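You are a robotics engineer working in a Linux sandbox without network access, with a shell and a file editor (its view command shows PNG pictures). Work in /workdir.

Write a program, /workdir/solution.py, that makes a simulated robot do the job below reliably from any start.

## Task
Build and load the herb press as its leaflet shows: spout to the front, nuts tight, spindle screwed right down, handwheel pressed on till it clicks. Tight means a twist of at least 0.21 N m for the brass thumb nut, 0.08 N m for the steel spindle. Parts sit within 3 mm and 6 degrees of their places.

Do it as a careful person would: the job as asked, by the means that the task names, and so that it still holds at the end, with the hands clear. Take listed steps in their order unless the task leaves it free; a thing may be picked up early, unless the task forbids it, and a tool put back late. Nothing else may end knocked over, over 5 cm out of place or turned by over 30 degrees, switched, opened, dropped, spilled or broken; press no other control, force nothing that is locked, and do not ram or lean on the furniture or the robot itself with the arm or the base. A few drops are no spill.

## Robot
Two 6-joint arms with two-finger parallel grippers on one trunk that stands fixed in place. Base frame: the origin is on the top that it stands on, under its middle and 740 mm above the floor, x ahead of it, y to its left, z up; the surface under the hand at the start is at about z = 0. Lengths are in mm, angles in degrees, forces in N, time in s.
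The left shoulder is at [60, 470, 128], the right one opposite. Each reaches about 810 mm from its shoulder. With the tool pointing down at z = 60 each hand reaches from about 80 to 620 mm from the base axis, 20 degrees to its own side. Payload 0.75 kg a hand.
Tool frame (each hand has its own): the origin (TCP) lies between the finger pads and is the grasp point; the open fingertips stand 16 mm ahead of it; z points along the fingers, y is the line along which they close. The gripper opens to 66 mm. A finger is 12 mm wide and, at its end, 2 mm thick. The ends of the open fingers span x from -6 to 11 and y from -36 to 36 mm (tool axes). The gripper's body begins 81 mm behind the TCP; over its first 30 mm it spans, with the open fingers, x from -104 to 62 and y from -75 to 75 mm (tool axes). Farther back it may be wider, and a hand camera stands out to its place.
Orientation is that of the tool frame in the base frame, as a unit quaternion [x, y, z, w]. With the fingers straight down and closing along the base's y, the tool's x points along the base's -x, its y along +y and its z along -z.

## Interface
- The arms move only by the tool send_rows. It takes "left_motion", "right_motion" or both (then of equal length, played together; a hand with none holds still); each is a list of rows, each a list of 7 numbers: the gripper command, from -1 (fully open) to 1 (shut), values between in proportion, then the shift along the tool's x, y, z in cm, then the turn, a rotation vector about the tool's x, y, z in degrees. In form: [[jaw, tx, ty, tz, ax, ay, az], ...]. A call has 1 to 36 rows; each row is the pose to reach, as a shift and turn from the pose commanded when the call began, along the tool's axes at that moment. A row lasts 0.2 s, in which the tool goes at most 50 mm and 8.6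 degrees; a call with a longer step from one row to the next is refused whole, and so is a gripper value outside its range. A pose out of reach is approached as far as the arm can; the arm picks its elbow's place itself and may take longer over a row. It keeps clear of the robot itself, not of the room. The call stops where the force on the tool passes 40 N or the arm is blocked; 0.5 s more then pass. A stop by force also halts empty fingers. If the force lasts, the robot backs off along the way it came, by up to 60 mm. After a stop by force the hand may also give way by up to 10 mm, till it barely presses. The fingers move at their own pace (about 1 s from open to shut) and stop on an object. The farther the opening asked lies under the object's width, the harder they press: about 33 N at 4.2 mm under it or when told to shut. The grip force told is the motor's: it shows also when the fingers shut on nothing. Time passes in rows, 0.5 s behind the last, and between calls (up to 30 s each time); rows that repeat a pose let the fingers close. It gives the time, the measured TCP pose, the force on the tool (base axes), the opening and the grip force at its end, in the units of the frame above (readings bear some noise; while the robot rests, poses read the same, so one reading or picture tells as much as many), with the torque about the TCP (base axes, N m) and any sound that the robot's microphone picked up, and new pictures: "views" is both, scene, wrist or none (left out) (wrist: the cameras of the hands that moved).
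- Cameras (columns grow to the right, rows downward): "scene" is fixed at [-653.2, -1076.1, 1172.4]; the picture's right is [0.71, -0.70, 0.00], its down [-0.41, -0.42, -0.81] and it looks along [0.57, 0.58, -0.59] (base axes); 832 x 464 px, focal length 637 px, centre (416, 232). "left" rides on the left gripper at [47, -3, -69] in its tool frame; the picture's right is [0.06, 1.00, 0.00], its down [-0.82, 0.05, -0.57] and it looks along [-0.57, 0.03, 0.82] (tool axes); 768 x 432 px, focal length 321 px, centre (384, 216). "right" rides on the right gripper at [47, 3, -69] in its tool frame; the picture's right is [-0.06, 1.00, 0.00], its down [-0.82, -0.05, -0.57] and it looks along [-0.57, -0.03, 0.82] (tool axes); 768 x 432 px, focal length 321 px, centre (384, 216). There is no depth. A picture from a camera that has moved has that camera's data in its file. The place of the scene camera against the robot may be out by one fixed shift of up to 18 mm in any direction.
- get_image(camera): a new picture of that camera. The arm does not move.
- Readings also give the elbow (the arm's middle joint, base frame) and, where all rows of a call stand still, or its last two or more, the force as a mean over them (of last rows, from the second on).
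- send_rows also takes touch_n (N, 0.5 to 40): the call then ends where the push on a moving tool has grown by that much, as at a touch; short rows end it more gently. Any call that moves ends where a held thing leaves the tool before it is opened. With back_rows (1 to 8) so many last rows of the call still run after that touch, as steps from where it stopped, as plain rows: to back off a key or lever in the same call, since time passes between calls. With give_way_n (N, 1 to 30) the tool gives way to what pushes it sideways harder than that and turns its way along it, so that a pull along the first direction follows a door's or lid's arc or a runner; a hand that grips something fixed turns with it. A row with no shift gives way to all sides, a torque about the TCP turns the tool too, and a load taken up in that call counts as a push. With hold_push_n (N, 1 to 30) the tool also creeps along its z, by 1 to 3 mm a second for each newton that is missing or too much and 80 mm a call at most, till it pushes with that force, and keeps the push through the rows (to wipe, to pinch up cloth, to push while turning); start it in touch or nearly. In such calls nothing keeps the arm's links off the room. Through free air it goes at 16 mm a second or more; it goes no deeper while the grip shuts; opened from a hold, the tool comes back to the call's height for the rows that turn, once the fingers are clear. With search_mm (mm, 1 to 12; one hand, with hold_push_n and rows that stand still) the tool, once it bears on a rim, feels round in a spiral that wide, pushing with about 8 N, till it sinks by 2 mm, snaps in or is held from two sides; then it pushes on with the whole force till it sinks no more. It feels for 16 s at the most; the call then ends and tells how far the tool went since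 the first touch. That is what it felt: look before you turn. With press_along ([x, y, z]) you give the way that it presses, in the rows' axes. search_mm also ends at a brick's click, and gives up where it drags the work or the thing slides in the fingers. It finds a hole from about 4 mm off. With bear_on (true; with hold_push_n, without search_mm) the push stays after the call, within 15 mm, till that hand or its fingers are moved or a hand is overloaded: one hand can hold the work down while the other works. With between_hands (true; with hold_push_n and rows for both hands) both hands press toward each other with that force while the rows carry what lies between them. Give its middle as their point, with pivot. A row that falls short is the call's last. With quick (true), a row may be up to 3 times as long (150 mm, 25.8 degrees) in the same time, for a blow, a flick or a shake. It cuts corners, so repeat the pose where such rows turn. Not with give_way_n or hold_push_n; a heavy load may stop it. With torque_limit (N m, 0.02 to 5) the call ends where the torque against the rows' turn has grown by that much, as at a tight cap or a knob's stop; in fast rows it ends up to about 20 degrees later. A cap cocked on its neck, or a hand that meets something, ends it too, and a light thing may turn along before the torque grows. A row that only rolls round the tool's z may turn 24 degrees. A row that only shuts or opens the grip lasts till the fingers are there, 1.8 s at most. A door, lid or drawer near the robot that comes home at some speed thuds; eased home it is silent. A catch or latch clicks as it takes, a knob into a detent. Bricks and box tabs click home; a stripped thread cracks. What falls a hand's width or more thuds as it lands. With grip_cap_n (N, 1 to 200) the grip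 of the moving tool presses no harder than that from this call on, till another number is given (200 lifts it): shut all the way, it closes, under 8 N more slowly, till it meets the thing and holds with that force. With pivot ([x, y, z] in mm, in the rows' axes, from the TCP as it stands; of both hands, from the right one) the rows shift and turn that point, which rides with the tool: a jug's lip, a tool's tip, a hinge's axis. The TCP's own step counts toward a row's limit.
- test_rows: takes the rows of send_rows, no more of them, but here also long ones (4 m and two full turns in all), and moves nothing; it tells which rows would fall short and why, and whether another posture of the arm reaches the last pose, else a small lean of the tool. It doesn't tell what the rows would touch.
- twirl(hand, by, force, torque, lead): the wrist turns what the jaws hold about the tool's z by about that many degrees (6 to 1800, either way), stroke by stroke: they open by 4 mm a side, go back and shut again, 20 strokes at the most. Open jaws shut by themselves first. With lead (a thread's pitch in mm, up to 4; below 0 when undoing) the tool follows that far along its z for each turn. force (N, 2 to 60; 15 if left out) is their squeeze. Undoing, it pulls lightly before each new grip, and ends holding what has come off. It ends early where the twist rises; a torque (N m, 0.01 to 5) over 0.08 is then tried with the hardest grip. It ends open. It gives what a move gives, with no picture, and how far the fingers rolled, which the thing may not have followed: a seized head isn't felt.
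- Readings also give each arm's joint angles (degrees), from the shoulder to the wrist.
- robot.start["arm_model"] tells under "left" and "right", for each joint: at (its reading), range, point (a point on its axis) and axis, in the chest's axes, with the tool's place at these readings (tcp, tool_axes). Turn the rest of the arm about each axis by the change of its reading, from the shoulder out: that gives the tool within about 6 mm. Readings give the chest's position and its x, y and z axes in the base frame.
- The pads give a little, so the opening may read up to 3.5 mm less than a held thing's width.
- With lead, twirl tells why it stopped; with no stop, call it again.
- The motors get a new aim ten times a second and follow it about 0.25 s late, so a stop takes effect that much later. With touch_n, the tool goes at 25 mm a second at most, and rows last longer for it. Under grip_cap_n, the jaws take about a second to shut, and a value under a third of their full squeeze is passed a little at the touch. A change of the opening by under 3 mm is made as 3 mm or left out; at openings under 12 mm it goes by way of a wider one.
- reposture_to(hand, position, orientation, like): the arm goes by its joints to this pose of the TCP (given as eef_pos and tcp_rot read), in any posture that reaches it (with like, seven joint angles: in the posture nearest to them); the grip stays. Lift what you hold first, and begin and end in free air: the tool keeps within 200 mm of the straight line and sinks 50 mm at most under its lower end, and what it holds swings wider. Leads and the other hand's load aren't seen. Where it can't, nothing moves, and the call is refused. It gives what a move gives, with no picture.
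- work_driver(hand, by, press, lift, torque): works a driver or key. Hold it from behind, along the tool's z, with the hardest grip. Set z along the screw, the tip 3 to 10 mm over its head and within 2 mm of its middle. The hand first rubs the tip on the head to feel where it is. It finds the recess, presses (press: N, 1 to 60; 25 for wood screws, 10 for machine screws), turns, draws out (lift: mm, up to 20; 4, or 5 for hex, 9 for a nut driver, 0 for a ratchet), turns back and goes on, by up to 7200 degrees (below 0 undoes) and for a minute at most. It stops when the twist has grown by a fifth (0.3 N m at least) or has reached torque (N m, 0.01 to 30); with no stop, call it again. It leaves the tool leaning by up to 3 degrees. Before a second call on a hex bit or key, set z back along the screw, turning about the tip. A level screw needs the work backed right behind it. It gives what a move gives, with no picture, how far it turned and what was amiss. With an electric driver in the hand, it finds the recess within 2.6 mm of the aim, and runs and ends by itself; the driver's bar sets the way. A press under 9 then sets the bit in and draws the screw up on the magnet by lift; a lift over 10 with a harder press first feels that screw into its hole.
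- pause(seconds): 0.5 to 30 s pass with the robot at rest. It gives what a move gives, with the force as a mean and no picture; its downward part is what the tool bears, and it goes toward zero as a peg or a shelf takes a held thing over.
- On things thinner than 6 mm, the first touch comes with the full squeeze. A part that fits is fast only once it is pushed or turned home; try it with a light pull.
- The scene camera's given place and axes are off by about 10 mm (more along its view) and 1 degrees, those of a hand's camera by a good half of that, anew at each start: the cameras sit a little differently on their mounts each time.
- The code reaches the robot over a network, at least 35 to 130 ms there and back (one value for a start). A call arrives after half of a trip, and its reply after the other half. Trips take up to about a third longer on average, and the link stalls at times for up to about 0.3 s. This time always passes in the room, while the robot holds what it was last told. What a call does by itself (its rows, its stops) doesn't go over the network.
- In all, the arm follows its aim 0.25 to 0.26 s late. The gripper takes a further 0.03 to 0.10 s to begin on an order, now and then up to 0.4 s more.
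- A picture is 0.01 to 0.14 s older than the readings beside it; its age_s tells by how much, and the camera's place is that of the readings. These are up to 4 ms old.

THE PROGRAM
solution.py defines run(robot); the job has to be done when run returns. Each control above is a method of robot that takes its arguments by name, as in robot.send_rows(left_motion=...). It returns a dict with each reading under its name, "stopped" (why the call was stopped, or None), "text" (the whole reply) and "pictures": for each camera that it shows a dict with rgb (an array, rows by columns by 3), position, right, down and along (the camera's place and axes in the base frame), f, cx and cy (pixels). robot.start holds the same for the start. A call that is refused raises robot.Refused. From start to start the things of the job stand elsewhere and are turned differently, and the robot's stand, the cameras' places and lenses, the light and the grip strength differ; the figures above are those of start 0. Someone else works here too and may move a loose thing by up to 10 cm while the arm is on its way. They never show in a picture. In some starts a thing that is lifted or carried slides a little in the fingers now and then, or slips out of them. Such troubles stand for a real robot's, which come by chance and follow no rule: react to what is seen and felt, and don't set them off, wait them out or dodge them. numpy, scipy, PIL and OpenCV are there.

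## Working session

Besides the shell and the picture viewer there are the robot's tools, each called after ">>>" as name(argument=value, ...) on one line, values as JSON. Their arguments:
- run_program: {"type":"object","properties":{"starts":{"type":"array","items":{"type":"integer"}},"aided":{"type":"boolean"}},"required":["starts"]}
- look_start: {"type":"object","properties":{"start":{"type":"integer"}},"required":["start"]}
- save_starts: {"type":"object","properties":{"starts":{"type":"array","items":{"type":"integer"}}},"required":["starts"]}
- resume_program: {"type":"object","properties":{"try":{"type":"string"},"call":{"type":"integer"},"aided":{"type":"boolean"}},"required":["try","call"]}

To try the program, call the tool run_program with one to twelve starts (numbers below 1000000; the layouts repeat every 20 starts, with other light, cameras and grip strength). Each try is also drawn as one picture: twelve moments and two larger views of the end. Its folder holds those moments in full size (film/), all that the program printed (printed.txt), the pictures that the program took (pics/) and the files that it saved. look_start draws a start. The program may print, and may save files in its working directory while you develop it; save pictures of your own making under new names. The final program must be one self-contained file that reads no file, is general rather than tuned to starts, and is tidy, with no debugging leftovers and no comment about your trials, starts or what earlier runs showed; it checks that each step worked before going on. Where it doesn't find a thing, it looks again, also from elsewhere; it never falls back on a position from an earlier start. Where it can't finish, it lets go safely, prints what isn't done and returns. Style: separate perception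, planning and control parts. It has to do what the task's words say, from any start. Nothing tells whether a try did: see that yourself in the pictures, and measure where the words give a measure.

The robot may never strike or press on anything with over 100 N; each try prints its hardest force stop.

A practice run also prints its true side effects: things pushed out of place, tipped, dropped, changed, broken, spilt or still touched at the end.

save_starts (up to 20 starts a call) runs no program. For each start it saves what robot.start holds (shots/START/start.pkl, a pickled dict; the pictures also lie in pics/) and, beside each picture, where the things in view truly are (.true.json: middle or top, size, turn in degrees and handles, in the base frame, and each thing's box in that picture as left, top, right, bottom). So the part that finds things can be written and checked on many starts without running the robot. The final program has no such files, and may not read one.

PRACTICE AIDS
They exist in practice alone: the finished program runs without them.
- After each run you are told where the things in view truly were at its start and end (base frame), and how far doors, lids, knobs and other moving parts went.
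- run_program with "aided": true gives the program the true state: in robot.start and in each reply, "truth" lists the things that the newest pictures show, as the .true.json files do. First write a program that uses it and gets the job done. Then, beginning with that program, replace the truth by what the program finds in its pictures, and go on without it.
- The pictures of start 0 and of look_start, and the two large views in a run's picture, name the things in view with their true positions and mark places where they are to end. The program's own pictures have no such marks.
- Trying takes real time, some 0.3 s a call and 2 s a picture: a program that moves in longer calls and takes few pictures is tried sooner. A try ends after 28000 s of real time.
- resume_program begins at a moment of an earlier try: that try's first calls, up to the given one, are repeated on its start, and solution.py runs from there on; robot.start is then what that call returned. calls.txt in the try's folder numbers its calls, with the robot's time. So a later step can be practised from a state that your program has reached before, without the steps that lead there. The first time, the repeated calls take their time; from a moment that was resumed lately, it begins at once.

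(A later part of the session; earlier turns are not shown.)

View /workdir/pics/a.png

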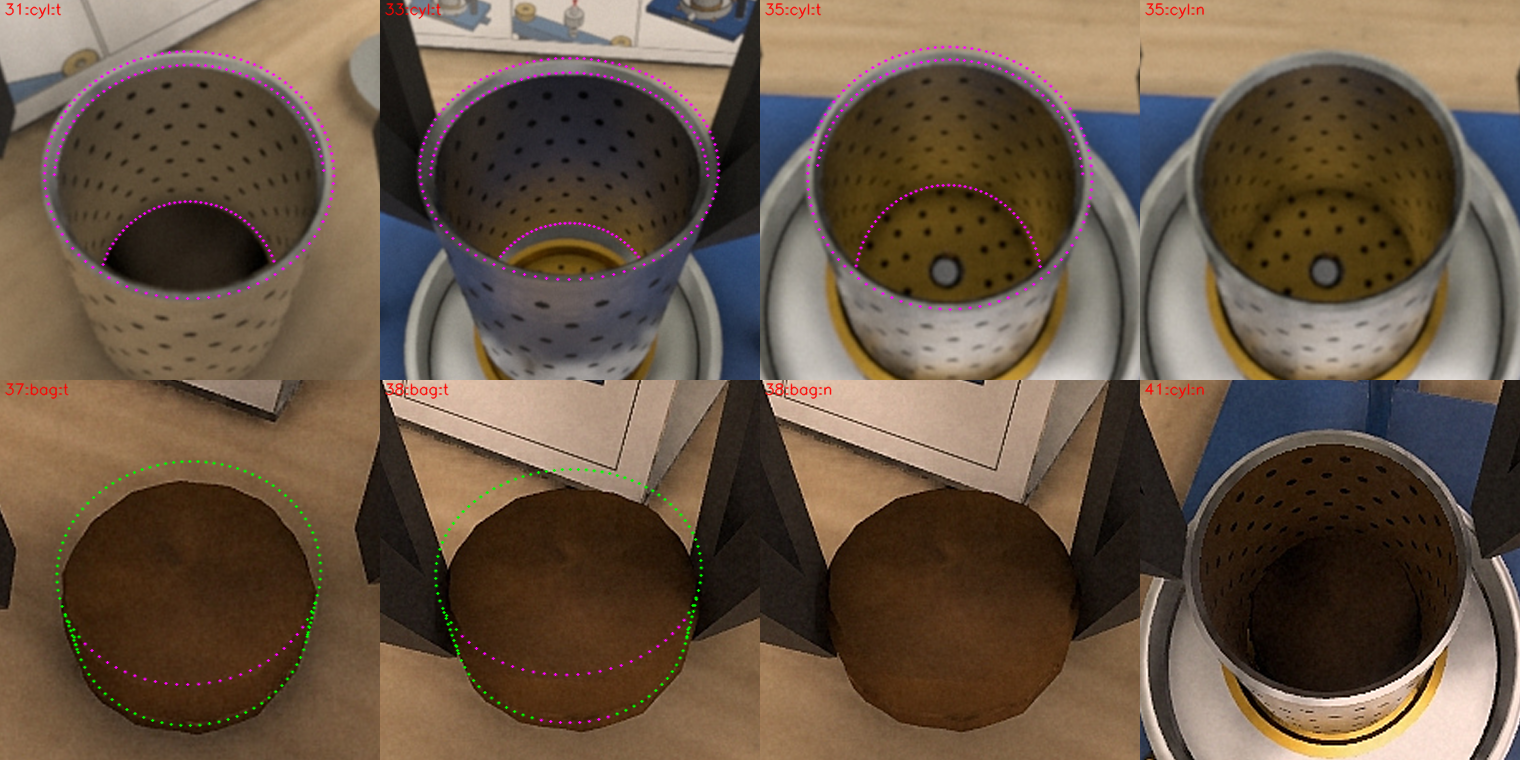

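```bash
cd /workdir && wc -l src/*.py dev/*.py && cat src/a_geometry.py src/b1_robot_model.py src/b2_things.py
```

```text
   304 src/a_geometry.py
    92 src/b1_robot_model.py
   215 src/b2_things.py
   215 src/c1_edges.py
   149 src/c2_calibration.py
   214 src/c3_finding.py
   111 src/c4_scene.py
   189 src/d_planning.py
   174 src/e_control.py
   208 src/f_skills.py
    64 src/g_job.py
    67 dev/basefit.py
    41 dev/basefit2.py
    48 dev/basefit3.py
    14 dev/basepos.py
     5 dev/build.py
    64 dev/core.py
    20 dev/crops.py
    23 dev/det.py
    17 dev/det2.py
    34 dev/fing.py
    21 dev/fr.py
    14 dev/fr2.py
    16 dev/fr3.py
    16 dev/hw.py
    27 dev/kfit.py
    23 dev/kfit2.py
     9 dev/kfit3.py
    31 dev/kin.py
    21 dev/lib0.py
    32 dev/logs.py
    56 dev/partfit.py
    27 dev/plan.py
    20 dev/plot.py
     5 dev/sheet.py
    39 dev/surv.py
    18 dev/v1.py
    76 dev/x_collect.py
    71 dev/x_log.py
    19 dev/x_survey.py
  2809 total
"""Builds and loads the herb press with two arms.

The file has five parts: geometry, models of the things, perception, planning and control;
the job that uses them comes last. Lengths are in mm and angles in radians unless noted.
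"""
import functools
import itertools
import math
from collections import Counter
from dataclasses import dataclass, field

import cv2
import numpy as np
from scipy import linalg, ndimage
from scipy.spatial import ConvexHull, cKDTree
from scipy.spatial.transform import Rotation

# ======================================================================================
# Geometry
# ======================================================================================

DEG = np.pi / 180
UP = np.array([0.0, 0.0, 1.0])


def unit(v):
    v = np.asarray(v, float)
    return v / (np.linalg.norm(v, axis=-1, keepdims=True) + 1e-12)


def wrap(angle):
    return (angle + np.pi) % (2 * np.pi) - np.pi


def rot_x(a):
    c, s = math.cos(a), math.sin(a)
    return np.array([[1, 0, 0], [0, c, -s], [0, s, c]])


def rot_y(a):
    c, s = math.cos(a), math.sin(a)
    return np.array([[c, 0, s], [0, 1, 0], [-s, 0, c]])


def rot_z(a):
    c, s = math.cos(a), math.sin(a)
    return np.array([[c, -s, 0], [s, c, 0], [0, 0, 1]])


def rot_exp(vector):
    return Rotation.from_rotvec(vector).as_matrix()


def rot_log(matrix):
    return Rotation.from_matrix(matrix).as_rotvec()


def rot_between(a, b):
    """The shortest turn that takes direction a to direction b."""
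    a, b = unit(a), unit(b)
    axis = np.cross(a, b)
    return rot_exp(unit(axis) * np.arctan2(np.linalg.norm(axis), a @ b))


def frame(position=(0, 0, 0), rotation=None):
    pose = np.eye(4)
    pose[:3, 3] = position
    if rotation is not None:
        pose[:3, :3] = rotation
    return pose


def inverse(pose):
    return frame(-pose[:3, :3].T @ pose[:3, 3], pose[:3, :3].T)


def carry(pose, points):
    return np.asarray(points, float) @ pose[:3, :3].T + pose[:3, 3]


def motion(twist, pivot):
    """The rigid motion that turns by twist[3:] about the pivot and shifts by twist[:3]."""
    turn = rot_exp(twist[3:])
    return frame(pivot - turn @ pivot + twist[:3], turn)


def twist_between(start, end):
    """Shift and turn, in the outer frame's axes, that lead from one pose to another."""
    return np.r_[end[:3, 3] - start[:3, 3], rot_log(end[:3, :3] @ start[:3, :3].T)]


def displaced(pose, twist):
    return motion(np.asarray(twist, float), pose[:3, 3]) @ pose


def shifted(pose, shift):
    return frame(shift) @ pose


def tilt_of(pose):
    """The angle between a pose's z axis and the vertical."""
    return np.arccos(np.clip(pose[2, 2], -1, 1))


def yaw_of(pose):
    return np.arctan2(pose[1, 0], pose[0, 0])


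def spread(shift, turn):
    """A pose covariance from standard deviations: mm and degrees, one or three of each."""
    return np.diag(np.r_[np.broadcast_to(shift, 3), np.broadcast_to(turn, 3) * DEG] ** 2)


def stations(low, high, step):
    """Evenly spaced values from low to high, no more than a step apart."""
    return np.linspace(low, high, int(np.ceil((high - low) / step)) + 1)


class Tube:
    """An upright solid or hollow cylinder."""

    def __init__(self, radius, z0, z1, bore=0.0, at=(0, 0)):
        self.radius, self.bore, self.z0, self.z1 = radius, bore, z0, z1
        self.at = np.array(at, float)

    def crossed(self, eye, rays, far, grow):
        """Which of the segments from eye to eye + far * ray run through the solid."""
        dz = np.where(np.abs(rays[:, 2]) < 1e-9, 1e-9, rays[:, 2])
        ta, tb = (self.z0 - grow - eye[2]) / dz, (self.z1 + grow - eye[2]) / dz
        t0, t1 = np.maximum(np.minimum(ta, tb), 0), np.minimum(np.maximum(ta, tb), far)
        origin = eye[:2] - self.at
        a = rays[:, 0] ** 2 + rays[:, 1] ** 2 + 1e-12
        b = rays[:, :2] @ origin

        def squared(t):
            return a * t * t + 2 * b * t + origin @ origin

        nearest = squared(np.clip(-b / a, t0, t1))
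        farthest = np.maximum(squared(t0), squared(t1))
        inner = max(self.bore - grow, 0) if self.bore else 0
        return (t1 > t0) & (nearest < (self.radius + grow) ** 2) & (farthest > inner ** 2)

    def distance(self, points):
        radial = np.hypot(points[:, 0] - self.at[0], points[:, 1] - self.at[1])
        across = radial - self.radius
        if self.bore:
            across = np.maximum(across, self.bore - radial)
        along = np.maximum(self.z0 - points[:, 2], points[:, 2] - self.z1)
        outside = np.hypot(np.maximum(across, 0), np.maximum(along, 0))
        return outside + np.minimum(np.maximum(across, along), 0)

    def surface(self, step):
        """Points on the wall and on the top."""
        circles = [(self.radius, z) for z in stations(self.z0, self.z1, step)]
        circles += [(r, self.z1) for r in stations(self.bore, self.radius, step)[:-1]]
        return np.array([(*self.at + r * np.array([math.cos(a), math.sin(a)]), z) for r, z in circles
                         for a in stations(0, 2 * np.pi, min(step / (r + 1e-3), 1.1))[1:]])


class Hull:
    """The convex hull of some corners."""

    def __init__(self, corners):
        self.corners = np.array(corners, float)
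        self.planes = np.unique(ConvexHull(self.corners).equations.round(6), axis=0)

    def crossed(self, eye, rays, far, grow):
        height = self.planes[:, :3] @ eye + self.planes[:, 3] - grow
        slope = rays @ self.planes[:, :3].T
        slope = np.where(np.abs(slope) < 1e-9, 1e-9, slope)
        t = -height / slope
        enter = np.where(slope < 0, t, 0).max(axis=1)
        leave = np.where(slope > 0, t, np.inf).min(axis=1)
        return np.minimum(leave, far) > np.maximum(enter, 0)

    def distance(self, points):
        return (points @ self.planes[:, :3].T + self.planes[:, 3]).max(axis=1)

    def surface(self, step):
        """The corners, and points on those faces that are square to the axes."""
        axes = [stations(low, high, step) for low, high in zip(self.corners.min(axis=0), self.corners.max(axis=0))]
        points = np.array(list(itertools.product(*axes)))
        return np.vstack([self.corners, points[np.abs(self.distance(points)) < 0.01]])


def block(xs, ys, zs):
    return Hull(list(itertools.product(xs, ys, zs)))


class Shape:
    """A rigid thing: solids that hide and obstruct, and the edges that a camera can see.

    tint is the direction in colour space in which the thing differs from what is behind it;
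    without one, any change of colour counts as its outline. ripple tells how far the true
    outline strays from the modelled one.
    """

    def __init__(self, tint=None, spacing=1.5, ripple=0.0):
        self.tint = np.zeros(3) if tint is None else unit(tint)
        self.spacing, self.ripple = spacing, ripple
        self.solids, self.barrels = [], []
        self.points, self.tangents = np.zeros((0, 3)), np.zeros((0, 3))
        self.tinted = np.zeros(0, bool)

    def _add(self, points, tangents, tinted):
        self.points = np.vstack([self.points, points])
        self.tangents = np.vstack([self.tangents, np.broadcast_to(tangents, points.shape)])
        self.tinted = np.r_[self.tinted, np.full(len(points), tinted)]
        return self

    def _fractions(self, length):
        count = max(int(round(length) / self.spacing), 3)
        return (np.arange(count) + 0.5) / count

    def solid(self, *solids):
        self.solids += solids
        return self

    def ring(self, radius, z, at=(0, 0), tinted=True):
        angles = 2 * np.pi * self._fractions(max(2 * np.pi * round(radius), 12 * self.spacing))
        c, s = np.cos(angles), np.sin(angles)
        points = np.c_[at[0] + radius * c, at[1] + radius * s, np.full(len(c), z)]
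        return self._add(points, np.c_[-s, c, 0 * c], tinted)

    def line(self, a, b, tinted=True):
        a, b = np.array(a, float), np.array(b, float)
        return self._add(a + np.outer(self._fractions(np.linalg.norm(b - a)), b - a), unit(b - a), tinted)

    def barrel(self, radius, a, b, tinted=True):
        """The two side lines of a cylinder from a to b, which depend on the viewpoint."""
        a, b = np.array(a, float), np.array(b, float)
        spine = a + np.outer(self._fractions(np.linalg.norm(b - a)), b - a)
        self.barrels.append((radius, spine, unit(b - a), tinted))
        return self

    def drum(self, radius, z0, z1, bore=0.0, at=(0, 0), foot=True, tinted=True):
        """An upright cylinder with its rims and side lines."""
        self.solid(Tube(radius, z0, z1, bore, at)).ring(radius, z1, at, tinted)
        self.barrel(radius, (*at, z0), (*at, z1), tinted)
        if foot:
            self.ring(radius, z0, at, tinted)
        return self.ring(bore, z1, at, tinted) if bore else self

    def slab(self, xs, ys, zs):
        """A box with its twelve edges."""
        self.solid(block(xs, ys, zs))
        for a, b in itertools.combinations(itertools.product(xs, ys, zs), 2):
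            if sum(p != q for p, q in zip(a, b)) == 1:
                self.line(a, b)
        return self

    def cloud(self):
        return np.vstack([solid.surface(6.0) for solid in self.solids])

    def corners(self):
        return self.cloud[ConvexHull(self.cloud).vertices]

    def edges(self, eye):
        """Edge points, their tangents and tint flags, as seen from eye in the shape's frame."""
        points, tangents, tinted = [self.points], [self.tangents], [self.tinted]
        for radius, spine, axis, flag in self.barrels:
            toward = eye - spine[0]
            toward = toward - axis * (toward @ axis)
            lean = min(radius / (np.linalg.norm(toward) + 1e-9), 0.99)
            for side in (-1, 1):
                normal = lean * unit(toward) + side * np.sqrt(1 - lean ** 2) * np.cross(axis, unit(toward))
                points.append(spine + radius * normal)
                tangents.append(np.broadcast_to(axis, spine.shape))
                tinted.append(np.full(len(spine), flag))
        return np.vstack(points), np.vstack(tangents), np.concatenate(tinted)


@dataclass
class Body:
    """A shape at a pose."""
    shape: Shape
    pose: np.ndarray = field(default_factory=frame)

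    @property
    def cloud(self):
        return carry(self.pose, self.shape.cloud)

    @property
    def bounds(self):
        corners = carry(self.pose, self.shape.corners)
        return corners.min(axis=0), corners.max(axis=0)

    def moved(self, by):
        return Body(self.shape, by @ self.pose)

    def crossed(self, eye, rays, far, grow=0.0):
        eye, rays = carry(inverse(self.pose), eye), rays @ self.pose[:3, :3]
        hit = np.zeros(len(rays), bool)
        for solid in self.shape.solids:
            hit |= solid.crossed(eye, rays, far, grow)
        return hit

    def distance(self, points):
        points = carry(inverse(self.pose), points)
        return np.min([solid.distance(points) for solid in self.shape.solids], axis=0)


# ======================================================================================
# Models: the robot
# ======================================================================================

FULL_GAP = 66.0
FINGERTIP = 16.0
FINGERS_DOWN = np.diag([-1.0, 1.0, -1.0])


def camera_mount(side):
    """The nominal pose of a hand's camera in its tool frame."""
    sign = 1 if side == "left" else -1
    along = unit([-0.5735, sign * 0.0345, 0.8185])
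    down = unit(np.cross(along, [sign * 0.06, 0.9982, 0]))
    return frame([47.8, -sign * 2.8, -68.1], np.c_[np.cross(down, along), down, along])


def finger_solids(gap):
    solids = []
    for side in (-1, 1):
        tip = [(x, y, FINGERTIP) for x in (-1.5, 8.4) for y in (0, 1.85)]
        knuckle = [(x, y, -35) for x in (-20.2, 18.5) for y in (5.2, 24.4)]
        heel = [(x, y, -52) for x in (-28, 28) for y in (3, 30)]
        root = [(x, y, -81) for x in (-22, 22) for y in (3, 30)]
        for corners in (tip + knuckle, knuckle + heel + root):
            solids.append(Hull([(x, side * (gap / 2 + y), z) for x, y, z in corners]))
    return solids


@functools.lru_cache(maxsize=200)
def finger_shape(gap):
    """The fingers at an opening, with the edges that the hand's own camera sees."""
    shape = Shape((-1, -1, -1), 1.0).solid(*finger_solids(gap))
    for side in (-1, 1):
        inner, outer = side * gap / 2, side * (gap / 2 + 1.85)
        shape.line((-2.1, inner + side * 0.16, 14.5), (-19.6, inner + side * 5.08, -33.5))
        shape.line((0.0, inner, FINGERTIP), (6.9, inner, FINGERTIP))
        shape.line((8.7, outer + side * 0.68, 14.5), (15.5, outer + side * 15.75, -19.7))
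    return shape


# The gripper behind its fingers, in the tool frame: rail, camera, the housing opposite it, and wrist.
PALM = Shape().solid(block((-26, 26), (-75, 75), (-118, -81)), block((36, 64), (-16, 16), (-92, -62)),
                     block((-106, -30), (-24, 24), (-158, -100)), block((-34, 40), (-34, 34), (-230, -81)))
POLE = [Body(Shape().solid(Tube(48, 0, 45))), Body(Shape().solid(Tube(24, 0, 620)), frame(rotation=rot_y(-12 * DEG)))]


class Linkage:
    """The kinematics of one arm: waist, shoulder, elbow and a wrist whose three axes meet."""

    UPPER_ARM, CRANK, FOREARM, HAND = 305.85, 11.227 * DEG, 300.0, 199.8
    LOW = np.array([-100, -85, 23, -115, 14, -169]) * DEG
    HIGH = np.array([100, 65, 160, 115, 122, 169]) * DEG

    def __init__(self, shoulder):
        self.shoulder = np.array(shoulder, float)

    def chain(self, q):
        """The tool's pose, and a point on and the direction of each joint's axis."""
        waist = rot_z(q[0])
        elbow = self.shoulder + self.UPPER_ARM * waist @ rot_y(q[1] + self.CRANK)[:, 2]
        forearm = waist @ rot_y(q[1] + q[2])
        wrist = elbow + self.FOREARM * forearm[:, 2]
        rolled = forearm @ rot_z(q[3])
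        tool = rolled @ rot_y(q[4]) @ rot_z(q[5])
        points = np.array([self.shoulder, self.shoulder, elbow, wrist, wrist, wrist])
        axes = np.array([UP, waist[:, 1], waist[:, 1], forearm[:, 2], rolled[:, 1], tool[:, 2]])
        return frame(wrist + self.HAND * tool[:, 2], tool), points, axes

    def forward(self, q):
        return self.chain(q)[0]

    def jacobian(self, q, point=None):
        """The twist at a point (the TCP if none is given) that each joint causes."""
        pose, points, axes = self.chain(q)
        return np.vstack([np.cross(axes, (pose[:3, 3] if point is None else point) - points).T, axes.T])

    def solve(self, pose):
        """The joint angles for a tool pose, elbow up; beyond reach the arm is stretched out."""
        wrist = pose[:3, 3] - self.HAND * pose[:3, 2] - self.shoulder
        upper, fore = self.UPPER_ARM, self.FOREARM
        bend = math.acos(min(max((wrist @ wrist - upper ** 2 - fore ** 2) / (2 * upper * fore), -1), 1))
        waist = math.atan2(wrist[1], wrist[0])
        lean = (math.atan2(math.hypot(wrist[0], wrist[1]), wrist[2])
                - math.atan2(fore * math.sin(bend), upper + fore * math.cos(bend)))
        rest = (rot_z(waist) @ rot_y(lean + bend)).T @ pose[:3, :3]
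        return np.array([waist, lean - self.CRANK, bend + self.CRANK, math.atan2(rest[1, 2], rest[0, 2]),
                         math.acos(min(max(rest[2, 2], -1), 1)), math.atan2(rest[2, 1], -rest[2, 0])])

    def slack(self, q):
        """How far the joint nearest to the end of its working range is from that end."""
        return min((q - self.LOW).min(), (self.HIGH - q).min())
# ======================================================================================
# Models: the press and its parts (each with its origin at the middle of its underside)
# ======================================================================================

PLATE_TOP, BOARD_TOP, PEDESTAL_TOP = 12.0, 10.0, 22.0
ROD_Y, ROD_TOP = 72.0, 141.5
BLUE, BRASS = (-1, 0, 1), (1, 0.7, -1.2)


def base_shapes():
    """The blue plate with its lugs, and the rods, pins and bolts on it."""
    plate, fittings = Shape(BLUE, 2.5).slab((-57.2, 57.2), (-94, 94), (2.5, PLATE_TOP)), Shape()
    for side in (-1, 1):
        plate.solid(block((-11.7, 11.7), (side * 94, side * 115.3), (0, 3.8)))
        for z in (0, 3.8):
            plate.line((-11.7, side * 115.3, z), (11.7, side * 115.3, z))
            for x in (-11.7, 11.7):
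                plate.line((x, side * 115.3, z), (x, side * 95, z))
        rod = (0, side * ROD_Y)
        fittings.solid(Tube(3.76, PLATE_TOP, ROD_TOP - 1, at=rod)).barrel(3.76, (*rod, 13), (*rod, 137))
        fittings.ring(3.06, ROD_TOP, rod).ring(4.6, 6.6, (0, side * 105.7))
        for pin in ((-37.76, side * 37.76), (37.76, side * 37.76)):
            fittings.solid(Tube(3, PLATE_TOP, 19, at=pin)).ring(3, PLATE_TOP, pin).barrel(3, (*pin, 12), (*pin, 17))
    return plate, fittings


BASE_SHAPES = base_shapes()


def pan_shape():
    shape = Shape(None, 2.0).solid(Tube(48.9, 0, 19.5, 46), Tube(48, 0, 5), Tube(2.5, 0, 8.7),
                                   block((-70, -49), (-4, 4), (8.5, 16.5)))
    return shape.ring(48.9, 19.5).ring(46, 19.5).ring(44.6, 5).ring(2.8, 9).barrel(5.3, (-69, 0, 12.5), (-51, 0, 12.5))


def sieve_shape():
    return Shape(BRASS).drum(29.94, 0, 10, 27.2).solid(Tube(29, 0, 4.8, 4.47)).ring(4.47, 4.8).ring(26.2, 4.8)


def cylinder_shape():
    return Shape().solid(Tube(25.1, 0, 59, 23.6)).ring(25.13, 60).ring(24.1, 57).ring(23.4, 0)


def bag_shape():
    shape = Shape((-0.3, -0.6, -1)).solid(Tube(21.3, 1, 19))
    return shape.ring(21.3, 19).ring(21.3, 3.5).barrel(21.3, (0, 0, 4), (0, 0, 17))


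def divider_shape():
    return Shape((1, 1, 1)).solid(Tube(22, 1.45, 5.3)).ring(22, 5.3).ring(22, 1.45)


def ram_shape():
    shape = Shape().solid(Tube(22.33, 0, 8.5), Tube(9.08, 0, 29.2))
    return shape.ring(22.33, 8.5).ring(9.08, 8.5).ring(7.95, 30).barrel(9.08, (0, 0, 10), (0, 0, 29))


def pillar_shape():
    shape = Shape((-1, -1, -1)).solid(Tube(8.84, 0, 97.5, 5.7))
    return shape.ring(8.84, 97.5).ring(5.7, 98).ring(8.84, 0.5).barrel(8.84, (0, 0, 1), (0, 0, 97))


def beam_shape():
    shape = Shape(BLUE, 2.0).slab((-13.9, 13.9), (-87.9, 87.9), (1, 18)).ring(6.42, 18, tinted=False)
    return shape.ring(4.77, 18, (0, ROD_Y), False).ring(4.77, 18, (0, -ROD_Y), False)


def nut_shape():
    return Shape(BRASS, 1.0).drum(13.6, 5.5, 14.6, 3.66).solid(Tube(8, 0, 6, 3.66))


def spindle_shape():
    shape = Shape(None, 1.0).drum(12.5, 51.2, 64.7).solid(Tube(4.7, 60, 74), Tube(5.5, 25, 52), Tube(4.7, 0.5, 30))
    shape.barrel(4.7, (0, 0, 65), (0, 0, 74)).barrel(5.5, (0, 0, 28), (0, 0, 47)).barrel(4.7, (0, 0, 3), (0, 0, 22))
    return shape.ring(3.9, 75)


def handwheel_shape():
    return Shape((1, -1, -0.5), ripple=0.55).drum(26.7, 5, 15.8).solid(Tube(25.3, 5, 18), Tube(10, 0, 6)).ring(25.3, 18)


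@dataclass
class Grasp:
    """A pose of the tool in a part's frame; pinch is the point between the pads there."""
    pose: np.ndarray
    pinch: np.ndarray
    width: float
    lean: float


def grasps(top, depth, width, leans=(0, 8, 16, 25, 35, 45), off=0.0, turns=(0,), pad=1.5):
    """Grasps from above that reach depth below the top of two faces, leaning about the closing line."""
    found = []
    for turn, lean, flip in itertools.product(turns, sorted({*leans, *np.negative(leans)}), (0, np.pi)[:1 + (off > 0)]):
        pinch = rot_z(turn * DEG) @ [0, off, top - depth / 2]
        axes = rot_z(turn * DEG + flip) @ rot_y(-lean * DEG) @ FINGERS_DOWN
        found.append(Grasp(frame(pinch - axes @ [pad, 0, FINGERTIP - depth / 2], axes), pinch, width, lean * DEG))
    return found


def twins(count, height=None):
    """The motions that lay a part onto itself: turns about its axis, and end over end if its height is given."""
    turns = [frame(rotation=rot_z(2 * np.pi * k / count)) for k in range(count)]
    return turns + [frame((0, 0, height), rot_y(np.pi)) @ turn for turn in turns if height]


def lying(lift, tilt=90):
    return frame((0, 0, lift), rot_y(tilt * DEG))


@dataclass(eq=False)
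class Kind:
    """What is known of a sort of part.

    face is the height of the surface that shows best from above and tone the range of its
    colour; level is what the part is laid out on, and tipped are its other ways of resting.
    """
    name: str
    shape: Shape
    radius: float
    height: float
    face: float
    tone: tuple
    twins: list
    grasps: list
    level: float = 0.0
    tipped: tuple = ()

    @property
    def round(self):
        return len(self.twins) > 4

    @property
    def span(self):
        """The distance from its middle to its farthest point."""
        return np.linalg.norm(self.shape.corners - [0, 0, self.height / 2], axis=1).max()


# Ranges of redness, blueness and brightness, as logarithms against the table's wood.
WOOD = (-0.04, 0.04), (-0.06, 0.06), (-0.4, 0.4)
SHADED_WOOD = (-0.05, 0.04), (-0.07, 0.07), (-1.5, -0.4)
DARK_WOOD = (0.09, 0.22), (-0.14, 0.02), (-1.1, -0.4)
STEEL = (-0.2, -0.1), (0.12, 0.32), (-0.55, 0.6)
WHITE = (-0.2, -0.07), (0.14, 0.34), (0.1, 0.7)
BLACK = (-0.2, 0.0), (0.0, 0.32), (-2.5, -0.7)
YELLOW = (0.0, 0.2), (-1.15, -0.6), (-0.9, 0.5)
BROWN = (0.14, 0.27), (-0.45, -0.26), (-1.2, -0.45)
DEEP_BLUE = (-0.75, -0.38), (0.48, 0.8), (-0.9, 0.2)
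RED = (0.6, 1.2), (0.03, 0.28), (-1.4, -0.2)

PAN = Kind("drip pan", pan_shape(), 49, 20, 14, STEEL, twins(1),
           grasps(19.5, 11, 3, (0, 10, 20, 30), 47.5, range(0, 360, 12)))
SIEVE = Kind("sieve", sieve_shape(), 30, 10, 8, YELLOW, twins(24), grasps(10, 7, 60, (0, 8, 16, 25)), PEDESTAL_TOP)
CYLINDER = Kind("cylinder", cylinder_shape(), 25.5, 60, 59, SHADED_WOOD, twins(24, 60), grasps(60, 20, 51),
                tipped=(lying(25.5),))
BAG = Kind("herb bag", bag_shape(), 22, 20, 19, BROWN, twins(24, 20), grasps(19, 11, 43), tipped=(lying(21.5),))
DIVIDER = Kind("divider", divider_shape(), 22, 6, 5.3, WHITE, twins(24, 6), grasps(6, 5, 44, (0, 8, 16)), PEDESTAL_TOP)
RAM = Kind("ram", ram_shape(), 22.5, 30, 8.5, STEEL, twins(24), grasps(30, 15, 18))
PILLAR = Kind("pillar", pillar_shape(), 9, 98, 95, BLACK, twins(24, 98), grasps(98, 24, 18), BOARD_TOP, (lying(9),))
BEAM = Kind("crossbeam", beam_shape(), 88, 18, 17, DEEP_BLUE, twins(2, 18), grasps(18, 14, 28, (0, 8, 16, 25)))
NUT = Kind("thumb nut", nut_shape(), 14, 15, 14, YELLOW, twins(24), grasps(15, 11, 28, (0, 3, 8, 16, 25), pad=0),
           BOARD_TOP)
SPINDLE = Kind("spindle", spindle_shape(), 13, 75, 64.7, STEEL, twins(24),
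               grasps(64.7, 12, 25.5, (0, 2, 4, 8, 16, 25, 35, 45, 55, 68, 81), pad=0), BOARD_TOP, (lying(4.7, 81),))
HANDWHEEL = Kind("handwheel", handwheel_shape(), 27.5, 18, 16, RED, twins(24), grasps(17, 12, 54, (0, 8, 16, 25)))
KIT = (PAN, BEAM, CYLINDER, SIEVE, HANDWHEEL, BAG, BAG, DIVIDER, RAM, PILLAR, PILLAR, NUT, NUT, SPINDLE)


@dataclass(eq=False)
class Thing:
    """A part and where it is believed to be."""
    kind: Kind
    pose: np.ndarray

    @property
    def body(self):
        return Body(self.kind.shape, self.pose)

    @property
    def middle(self):
        return carry(self.pose, (0, 0, self.kind.height / 2))


@dataclass
class Step:
    """One picture of the leaflet: a part, its place on the base, and how it gets there.

    It is centred on the part of the kind `on`, first meets anything at the height `entry`,
    and is let go at the height `release`, if that is above its place.
    """
    kind: Kind
    place: tuple
    entry: float
    on: Kind = None
    release: float = None
    twist: float = None


CYLINDER_FLOOR, CYLINDER_TOP, BEAM_TOP = 21.8, 81.8, 128.0
LEAFLET = (
    Step(PAN, (0, 0, PLATE_TOP), 21),
    Step(SIEVE, (0, 0, 17), 21, PAN),
    Step(CYLINDER, (0, 0, CYLINDER_FLOOR), 27, SIEVE),
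    Step(BAG, (0, 0, CYLINDER_FLOOR), CYLINDER_TOP, CYLINDER, CYLINDER_TOP - 6.5),
    Step(DIVIDER, (0, 0, CYLINDER_FLOOR + 20), CYLINDER_TOP, CYLINDER, CYLINDER_TOP),
    Step(BAG, (0, 0, CYLINDER_FLOOR + 26), CYLINDER_TOP, CYLINDER, CYLINDER_TOP - 6.5),
    Step(RAM, (0, 0, CYLINDER_FLOOR + 46), CYLINDER_TOP, CYLINDER),
    Step(PILLAR, (0, ROD_Y, PLATE_TOP), ROD_TOP),
    Step(PILLAR, (0, -ROD_Y, PLATE_TOP), ROD_TOP),
    Step(BEAM, (0, 0, BEAM_TOP - 18), ROD_TOP),
    Step(NUT, (0, ROD_Y, BEAM_TOP), ROD_TOP, twist=0.21),
    Step(NUT, (0, -ROD_Y, BEAM_TOP), ROD_TOP, twist=0.21),
    Step(SPINDLE, (0, 0, CYLINDER_FLOOR + 76), BEAM_TOP, BEAM, BEAM_TOP - 25, twist=0.08),
    Step(HANDWHEEL, (0, 0, CYLINDER_FLOOR + 76 + 65), CYLINDER_FLOOR + 76 + 75, SPINDLE),
)
```

```bash
cd /workdir && cat src/c1_edges.py src/c2_calibration.py
```

```text
# ======================================================================================
# Perception: fitting shapes to the edges in a picture
# ======================================================================================

class View:
    """A picture with the pose of its camera (x right, y down, z along the view)."""

    def __init__(self, picture, pose, blockers=()):
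        self.rgb = np.ascontiguousarray(picture["rgb"], np.uint8)
        self.focal = float(picture["f"])
        self.centre = np.array([picture["cx"], picture["cy"]]) - 0.5
        self.pose = pose
        self.blockers = list(blockers)
        self._slopes = {}

    @property
    def eye(self):
        return self.pose[:3, 3]

    def project(self, points):
        local = (np.asarray(points, float) - self.eye) @ self.pose[:3, :3]
        depth = np.maximum(local[..., 2], 1e-3)
        return self.centre + self.focal * local[..., :2] / depth[..., None], depth

    def rays(self, pixels):
        flat = (np.asarray(pixels, float) - self.centre) / self.focal
        return np.concatenate([flat, np.ones(flat.shape[:-1] + (1,))], axis=-1) @ self.pose[:3, :3].T

    def on_level(self, pixels, z):
        """Where the rays through these pixels meet the level plane at height z."""
        rays = self.rays(pixels)
        return self.eye + rays * ((z - self.eye[2]) / np.minimum(rays[..., 2:], -1e-3))

    def within(self, pixels, margin=3):
        size = np.array(self.rgb.shape[1::-1])
        return np.all((pixels > margin) & (pixels < size - 1 - margin), axis=-1)

    def sees(self, points, blockers=()):
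        """Which points lie in the picture with nothing known in front of them."""
        pixels, depth = self.project(points)
        seen = self.within(pixels) & (depth > 15)
        for body in (*self.blockers, *blockers):
            seen[seen] = ~body.crossed(self.eye, points[seen] - self.eye, 0.99, 1.0)
        return seen

    def colours(self, pixels):
        return sample(self.rgb, pixels).astype(float)

    def slopes(self, blur):
        """Colour gradients along x and y, as a share of the brightness nearby."""
        if blur not in self._slopes:
            smooth = cv2.GaussianBlur(self.rgb.astype(np.float32), (0, 0), blur)
            level = cv2.GaussianBlur(smooth.mean(axis=2), (0, 0), 7)[..., None] + 40
            gain = max(blur, 1.0) / (8 * level)
            self._slopes[blur] = (cv2.Sobel(smooth, -1, 1, 0) * gain, cv2.Sobel(smooth, -1, 0, 1) * gain)
        return self._slopes[blur]

    def contrast(self, pixels, normals, tints, blur):
        """Edge strength, 0 to 1, across each sample's normal at each of its trial pixels."""
        gx, gy = (sample(slope, pixels) for slope in self.slopes(blur))
        nx, ny = (normals[:, i, None, None].astype(np.float32) for i in (0, 1))
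        across, along = gx * nx + gy * ny, gy * nx - gx * ny
        plain = np.sqrt((across ** 2).sum(axis=2)) * 0.7
        tinted = -(across * tints[:, None, :].astype(np.float32)).sum(axis=2)
        strength = np.where(tints.any(axis=1)[:, None], tinted, plain)
        strength = np.maximum(strength - 0.35 * np.sqrt((along ** 2).sum(axis=2)) - 0.004, 0)
        return strength / (strength + 0.04)


def sample(image, pixels):
    flat = np.clip(pixels, -1, 4000).astype(np.float32).reshape(-1, 2)
    rows = np.pad(flat, ((0, 256 - len(flat) % 256), (0, 0))).reshape(-1, 256, 2)
    values = cv2.remap(image, rows, None, cv2.INTER_LINEAR, borderMode=cv2.BORDER_REPLICATE)
    return values.reshape(-1, 3)[:len(flat)].reshape(np.shape(pixels)[:-1] + (3,))


@dataclass
class Outline:
    """The edge samples of some bodies that a view should show."""
    points: np.ndarray
    pixels: np.ndarray
    normals: np.ndarray
    tints: np.ndarray
    index: np.ndarray
    total: int

    def __len__(self):
        return len(self.points)


def outline(view, bodies, blockers=(), margin=1.0):
    """Finds the visible edge samples; those on a tinted silhouette get outward normals."""
    eye, columns, total = view.eye, [], 0
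    for body in bodies:
        points, tangents, tinted = body.shape.edges(carry(inverse(body.pose), eye))
        points, tangents = carry(body.pose, points), tangents @ body.pose[:3, :3].T
        index = total + np.arange(len(points))
        total += len(points)
        pixels, depth = view.project(points)
        rays = points - eye
        lengths = np.linalg.norm(rays, axis=1)
        sideways = np.cross(rays / lengths[:, None], tangents)
        keep = view.within(pixels) & (depth > 15) & (np.linalg.norm(sideways, axis=1) > 0.15)
        for other in bodies:
            keep &= ~other.crossed(eye, rays, 1 - 1.5 / lengths, -0.25 if other is body else 0.1)
        for other in (*view.blockers, *blockers):
            keep &= ~other.crossed(eye, rays, 1 - 1.5 / lengths, margin)
        points, pixels, rays, index, tinted = (a[keep] for a in (points, pixels, rays, index, tinted))
        sideways = unit(sideways[keep])
        sign = np.zeros(len(points))
        if body.shape.tint.any():
            alike = [other for other in bodies if other.shape.tint @ body.shape.tint > 0.99]
            for side in (-1, 1):
                covered = [other.crossed(eye, rays + 0.9 * side * sideways, np.inf) for other in alike]
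                sign -= side * np.any(covered, axis=0)
        step = view.project(points + tangents[keep] * 0.1)[0] - pixels
        normals = unit(np.c_[-step[:, 1], step[:, 0]])
        outward = view.project(points + 0.1 * sideways * np.where(sign < 0, -1, 1)[:, None])[0] - pixels
        normals *= np.where((normals * outward).sum(axis=1) < 0, -1, 1)[:, None]
        columns.append((points, pixels, normals, np.outer((sign != 0) & tinted, body.shape.tint), index))
    return Outline(*(np.concatenate(column) for column in zip(*columns)), total)


def pixel_jacobian(view, points, pivot):
    """How the pixels of points move with a small twist of them about the pivot."""
    local = (points - view.eye) @ view.pose[:3, :3]
    axes = view.pose[:3, :3].T
    by_shift = axes[None, :2] - local[:, :2, None] / local[:, 2, None, None] * axes[None, 2:]
    by_shift = by_shift * (view.focal / local[:, 2, None, None])
    return np.concatenate([by_shift, np.cross((points - pivot)[:, None, :], by_shift)], axis=2)


def edge_candidates(view, edges, reach, blur):
    """Offsets along each normal at which the picture has an edge, and their strengths."""
    step = 0.5 if reach < 6 else 1.0
    offsets = np.arange(-reach - step, reach + 1.5 * step, step)
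    trial = edges.pixels[:, None] + offsets[None, :, None] * edges.normals[:, None]
    profile = view.contrast(trial, edges.normals, edges.tints, blur)
    before, here, after = profile[:, :-2], profile[:, 1:-1], profile[:, 2:]
    peak = (here > before) & (here >= after)
    fraction = 0.5 * (after - before) / np.maximum(2 * here - before - after, 1e-6)
    return offsets[1:-1] + step * np.where(peak, fraction, 0), np.where(peak, here, 0)


@dataclass
class Fit:
    """The motion that lays bodies onto a picture, and how well the picture bears it out."""
    motion: np.ndarray
    information: np.ndarray
    score: float
    seen: float
    count: int


NO_FIT = Fit(np.eye(4), np.zeros((6, 6)), 0.0, 0.0, 0)


def best_slides(view, edges, pivot, cov, count):
    """Twists that slide the whole outline to where it meets most edges, best first."""
    mean = pixel_jacobian(view, edges.points, pivot).mean(axis=0)
    play = mean @ cov @ mean.T
    reach = np.minimum(2.8 * np.sqrt(np.diag(play)), 90)
    if reach.max() < 2.5:
        return [np.zeros(6)]
    step, blur = (1.0, 0.8) if reach.max() < 12 else (2.0, 1.5) if reach.max() < 50 else (3.0, 2.2)
    xs, ys = (step * np.arange(-np.ceil(r / step), np.ceil(r / step) + 1) for r in reach)
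    slides = np.stack(np.meshgrid(xs, ys), axis=-1)
    flat = slides.reshape(-1, 2)
    some = slice(None, None, len(edges) // 160 + 1)
    trial = edges.pixels[some, None] + flat[None]
    score = view.contrast(trial, edges.normals[some], edges.tints[some], blur).mean(axis=0)
    score = score * np.exp(-0.02 * np.einsum("ni,ij,nj->n", flat, np.linalg.inv(play), flat))
    score = score.reshape(slides.shape[:2])
    peaks = np.argwhere((score == ndimage.maximum_filter(score, 5)) & (score >= 0.7 * score.max()))
    peaks = sorted(map(tuple, peaks), key=lambda p: -score[p])[:count]
    return [cov @ mean.T @ np.linalg.solve(play, slides[p]) for p in peaks]


def refine(view, bodies, pivot, cov, twist, blockers, widths):
    """Draws an outline onto the edges near it, looking less and less far around."""
    prior = np.linalg.inv(cov)
    for width in widths:
        move = motion(twist, pivot)
        edges = outline(view, [body.moved(move) for body in bodies], blockers)
        if len(edges) < 8:
            return NO_FIT
        offsets, strengths = edge_candidates(view, edges, np.ceil(2.5 * width + 1), 0.8 if width < 3 else 1.5)
        rows = np.einsum("ni,nij->nj", edges.normals, pixel_jacobian(view, edges.points, pivot + twist[:3]))
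        change = np.zeros(6)
        for _ in range(4):
            miss = offsets - (rows @ change)[:, None]
            share = strengths ** 2 * np.exp(-0.5 * (miss / width) ** 2)
            weight = share.sum(axis=1) / (share.sum(axis=1) + 0.12)
            aim = (share * offsets).sum(axis=1) / (share.sum(axis=1) + 1e-9)
            weighted = rows.T * (weight / max(width, 1.3) ** 2)
            information = weighted @ rows
            change = np.linalg.solve(information + prior, weighted @ aim - prior @ twist)
        twist = np.r_[twist[:3] + change[:3], rot_log(rot_exp(change[3:]) @ rot_exp(twist[3:]))]
    support = (strengths * np.exp(-0.5 * (miss / (width + 0.3)) ** 2)).max(axis=1)
    score = support.mean() * np.exp(-0.004 * twist @ prior @ twist)
    return Fit(motion(twist, pivot), information, float(score), len(edges) / edges.total, len(edges))


def fit_bodies(view, bodies, pivot, cov, blockers=(), width=2.5, tries=3):
    """Fits bodies that move as one; cov tells how far they may shift and turn about the pivot."""
    edges = outline(view, bodies, blockers)
    if len(edges) < 8:
        return NO_FIT
    finest = 0.8 + bodies[0].shape.ripple * view.focal / view.project(edges.points)[1].mean()
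    widths = [max(w, finest) for w in (9, 6, 4, 2.5, 1.6, 1.1, 0.8) if w <= width]
    fits = [refine(view, bodies, pivot, cov, start, blockers, widths)
            for start in best_slides(view, edges, pivot, cov, tries)]
    return max(fits, key=lambda fit: fit.score * min(fit.count / len(edges), 1) ** 0.5, default=NO_FIT)


# ======================================================================================
# Perception: where a hand truly is
# ======================================================================================

class Calibration:
    """Learns from sightings of the press where a tool truly is at given joint readings.

    Its parameters are the joints' offsets, the sag of four joints under the hand's weight,
    a shift of the whole arm and a displacement of the tool. What they leave unexplained is
    kept as a local correction that fades with the change of posture and with age.
    """

    PRIOR = np.r_[np.array([1.2, 1.0, 1.0, 2.8, 2.0, 2.8]) * DEG, np.full(4, 0.5 * DEG),
                  12, 12, 1.0, 0.35, 0.35, 0.6, 0.15 * DEG, 0.15 * DEG]
    LOCAL_JOINTS = np.array([0.04, 0.06, 0.06, 0.1, 0.1, 0.1]) * DEG
    LOCAL_REACH, MEMORY = 0.3, 36

    def __init__(self, linkage):
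        self.linkage = linkage
        self.values = np.zeros(len(self.PRIOR))
        self.sightings = []
        self._weights, self._inverse, self._slopes, self._local = np.zeros(0), np.zeros((0, 0)), [], []

    def _levers(self, q):
        pose, points, axes = self.linkage.chain(q)
        torques = np.cross(UP, pose[:3, 3] - 100 * pose[:3, 2] - points[1:5])
        return (torques * axes[1:5]).sum(axis=1) / 300

    def _offsets(self, q):
        return self.values[:6] + np.r_[0, self.values[6:10] * self._levers(q), 0]

    def _tool(self):
        return frame(self.values[13:16], rot_exp([*self.values[16:18], 0]))

    def _modelled(self, q):
        return shifted(self.linkage.forward(q + self._offsets(q)) @ self._tool(), self.values[10:13])

    def _slope(self, q):
        """The tool's twist for a change of each parameter."""
        joints, axes = self.linkage.jacobian(q), self.linkage.forward(q)[:3, :3]
        tool = np.block([[axes, np.zeros((3, 2))], [np.zeros((3, 3)), axes[:, :2]]])
        return np.hstack([joints, joints[:, 1:5] * self._levers(q), np.eye(6)[:, :3], tool])

    def _local_root(self, q):
        return np.hstack([self.linkage.jacobian(q) * self.LOCAL_JOINTS, 0.25 * np.eye(6)[:, :3]])

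    def _local_link(self, q, age):
        """The covariance of the local correction at q with that at each sighting."""
        postures = np.array([sighting[0] for sighting in self.sightings])
        ages = np.arange(len(postures))[::-1]
        near = np.exp(-0.5 * ((postures - q) ** 2).sum(axis=1) / self.LOCAL_REACH ** 2 - np.abs(ages - age) / 12)
        return (self._local_root(q) @ np.vstack(self._local).T) * np.repeat(near, 6)

    def _correction(self, q):
        return self._local_link(q, 0) @ self._weights if self.sightings else np.zeros(6)

    def pose(self, q):
        return displaced(self._modelled(q), self._correction(q))

    def rough_joints(self, pose):
        """The joint readings for a true pose, to within a few millimetres."""
        return self.linkage.solve(shifted(pose, -self.values[10:13])) - self.values[:6]

    def joints(self, pose):
        """The joint readings at which the tool truly has this pose."""
        q = self.rough_joints(pose)
        for _ in range(2):
            plain = shifted(displaced(pose, -self._correction(q)), -self.values[10:13]) @ inverse(self._tool())
            q = self.linkage.solve(plain) - self._offsets(q)
        return q

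    def doubt(self, q):
        """The covariance of the tool's pose at these readings."""
        slope, root = self._slope(q) * self.PRIOR, self._local_root(q)
        cov = slope @ slope.T + root @ root.T
        if self.sightings:
            link = slope @ self._slopes.T + self._local_link(q, 0)
            cov = cov - link @ self._inverse @ link.T
        return cov + spread(0.3, 0.08)

    def add(self, q, pose, information):
        """Takes in a sighting: the tool's true pose at readings q, and how well it was seen."""
        noise = np.linalg.inv(0.1 * information + np.linalg.inv(spread(100, 30))) + spread(0.12, 0.05)
        self.sightings.append((q, pose, noise))
        if len(self.sightings) > self.MEMORY:
            del self.sightings[self.MEMORY // 3]
        self._solve()

    def _solve(self):
        postures, poses, noises = zip(*self.sightings)
        self._slopes = np.vstack([self._slope(q) * self.PRIOR for q in postures])
        self._local = [self._local_root(q) for q in postures]
        local = np.vstack([self._local_link(q, len(postures) - 1 - i) for i, q in enumerate(postures)])
        self._inverse = np.linalg.inv(self._slopes @ self._slopes.T + local + linalg.block_diag(*noises))
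        for _ in range(3):
            misses = np.concatenate([twist_between(self._modelled(q), pose) for q, pose in zip(postures, poses)])
            self._weights = self._inverse @ (misses + self._slopes @ (self.values / self.PRIOR))
            self.values = self.PRIOR * (self._slopes.T @ self._weights)

    def move_world(self, shift):
        """Follows a shift of the frame in which the sightings were given."""
        self.sightings = [(q, shifted(pose, shift), noise) for q, pose, noise in self.sightings]
        if self.sightings:
            self._solve()


class Camera:
    """A hand's camera: how it sits on the hand, where that hand is, and how it shows the table's wood."""

    def __init__(self, side, linkage):
        self.side, self.mount = side, camera_mount(side)
        self.calibration = Calibration(linkage)
        self.wood = np.zeros(3)

    def learn_mount(self, shots):
        """Finds the camera's place on the hand from where it sees the fingers."""
        nominal, twists = camera_mount(self.side), []
        for shot in shots:
            view = View(shot.picture, nominal)
            fit = fit_bodies(view, [Body(finger_shape(round(shot.gap, 1)))], view.eye, spread(4, 0.4), width=9)
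            twists.append((fit.score, twist_between(nominal, inverse(fit.motion) @ nominal)))
        best = max(score for score, _ in twists)
        self.mount = displaced(nominal, np.median([twist for score, twist in twists if score >= 0.9 * best], axis=0))


class Shot(View):
    """A picture from a hand's camera, placed by the joint readings that go with it."""

    def __init__(self, picture, camera, q, gap):
        super().__init__(picture, None)
        self.picture, self.camera, self.q, self.gap = picture, camera, q, gap
        self.update()

    def update(self):
        """Places the shot anew by what the calibration has learnt."""
        self.tool = self.camera.calibration.pose(self.q)
        self.pose = self.tool @ self.camera.mount
        self.blockers = [Body(finger_shape(round(self.gap)), self.tool)]

    def doubt(self, point):
        """The covariance, about a point, of the scene's pose as this shot places it."""
        lever = np.eye(6)
        lever[:3, 3:] = np.cross(point - self.tool[:3, 3], np.eye(3))
        return lever @ self.camera.calibration.doubt(self.q) @ lever.T

    def tones(self, points):
        """Redness, blueness and brightness at these points, as logarithms against the table's wood."""
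        red, green, blue = np.moveaxis(np.log(self.colours(self.project(points)[0]) + 6), -1, 0)
        return np.stack([red - green, blue - green, green], axis=-1) - self.camera.wood
```

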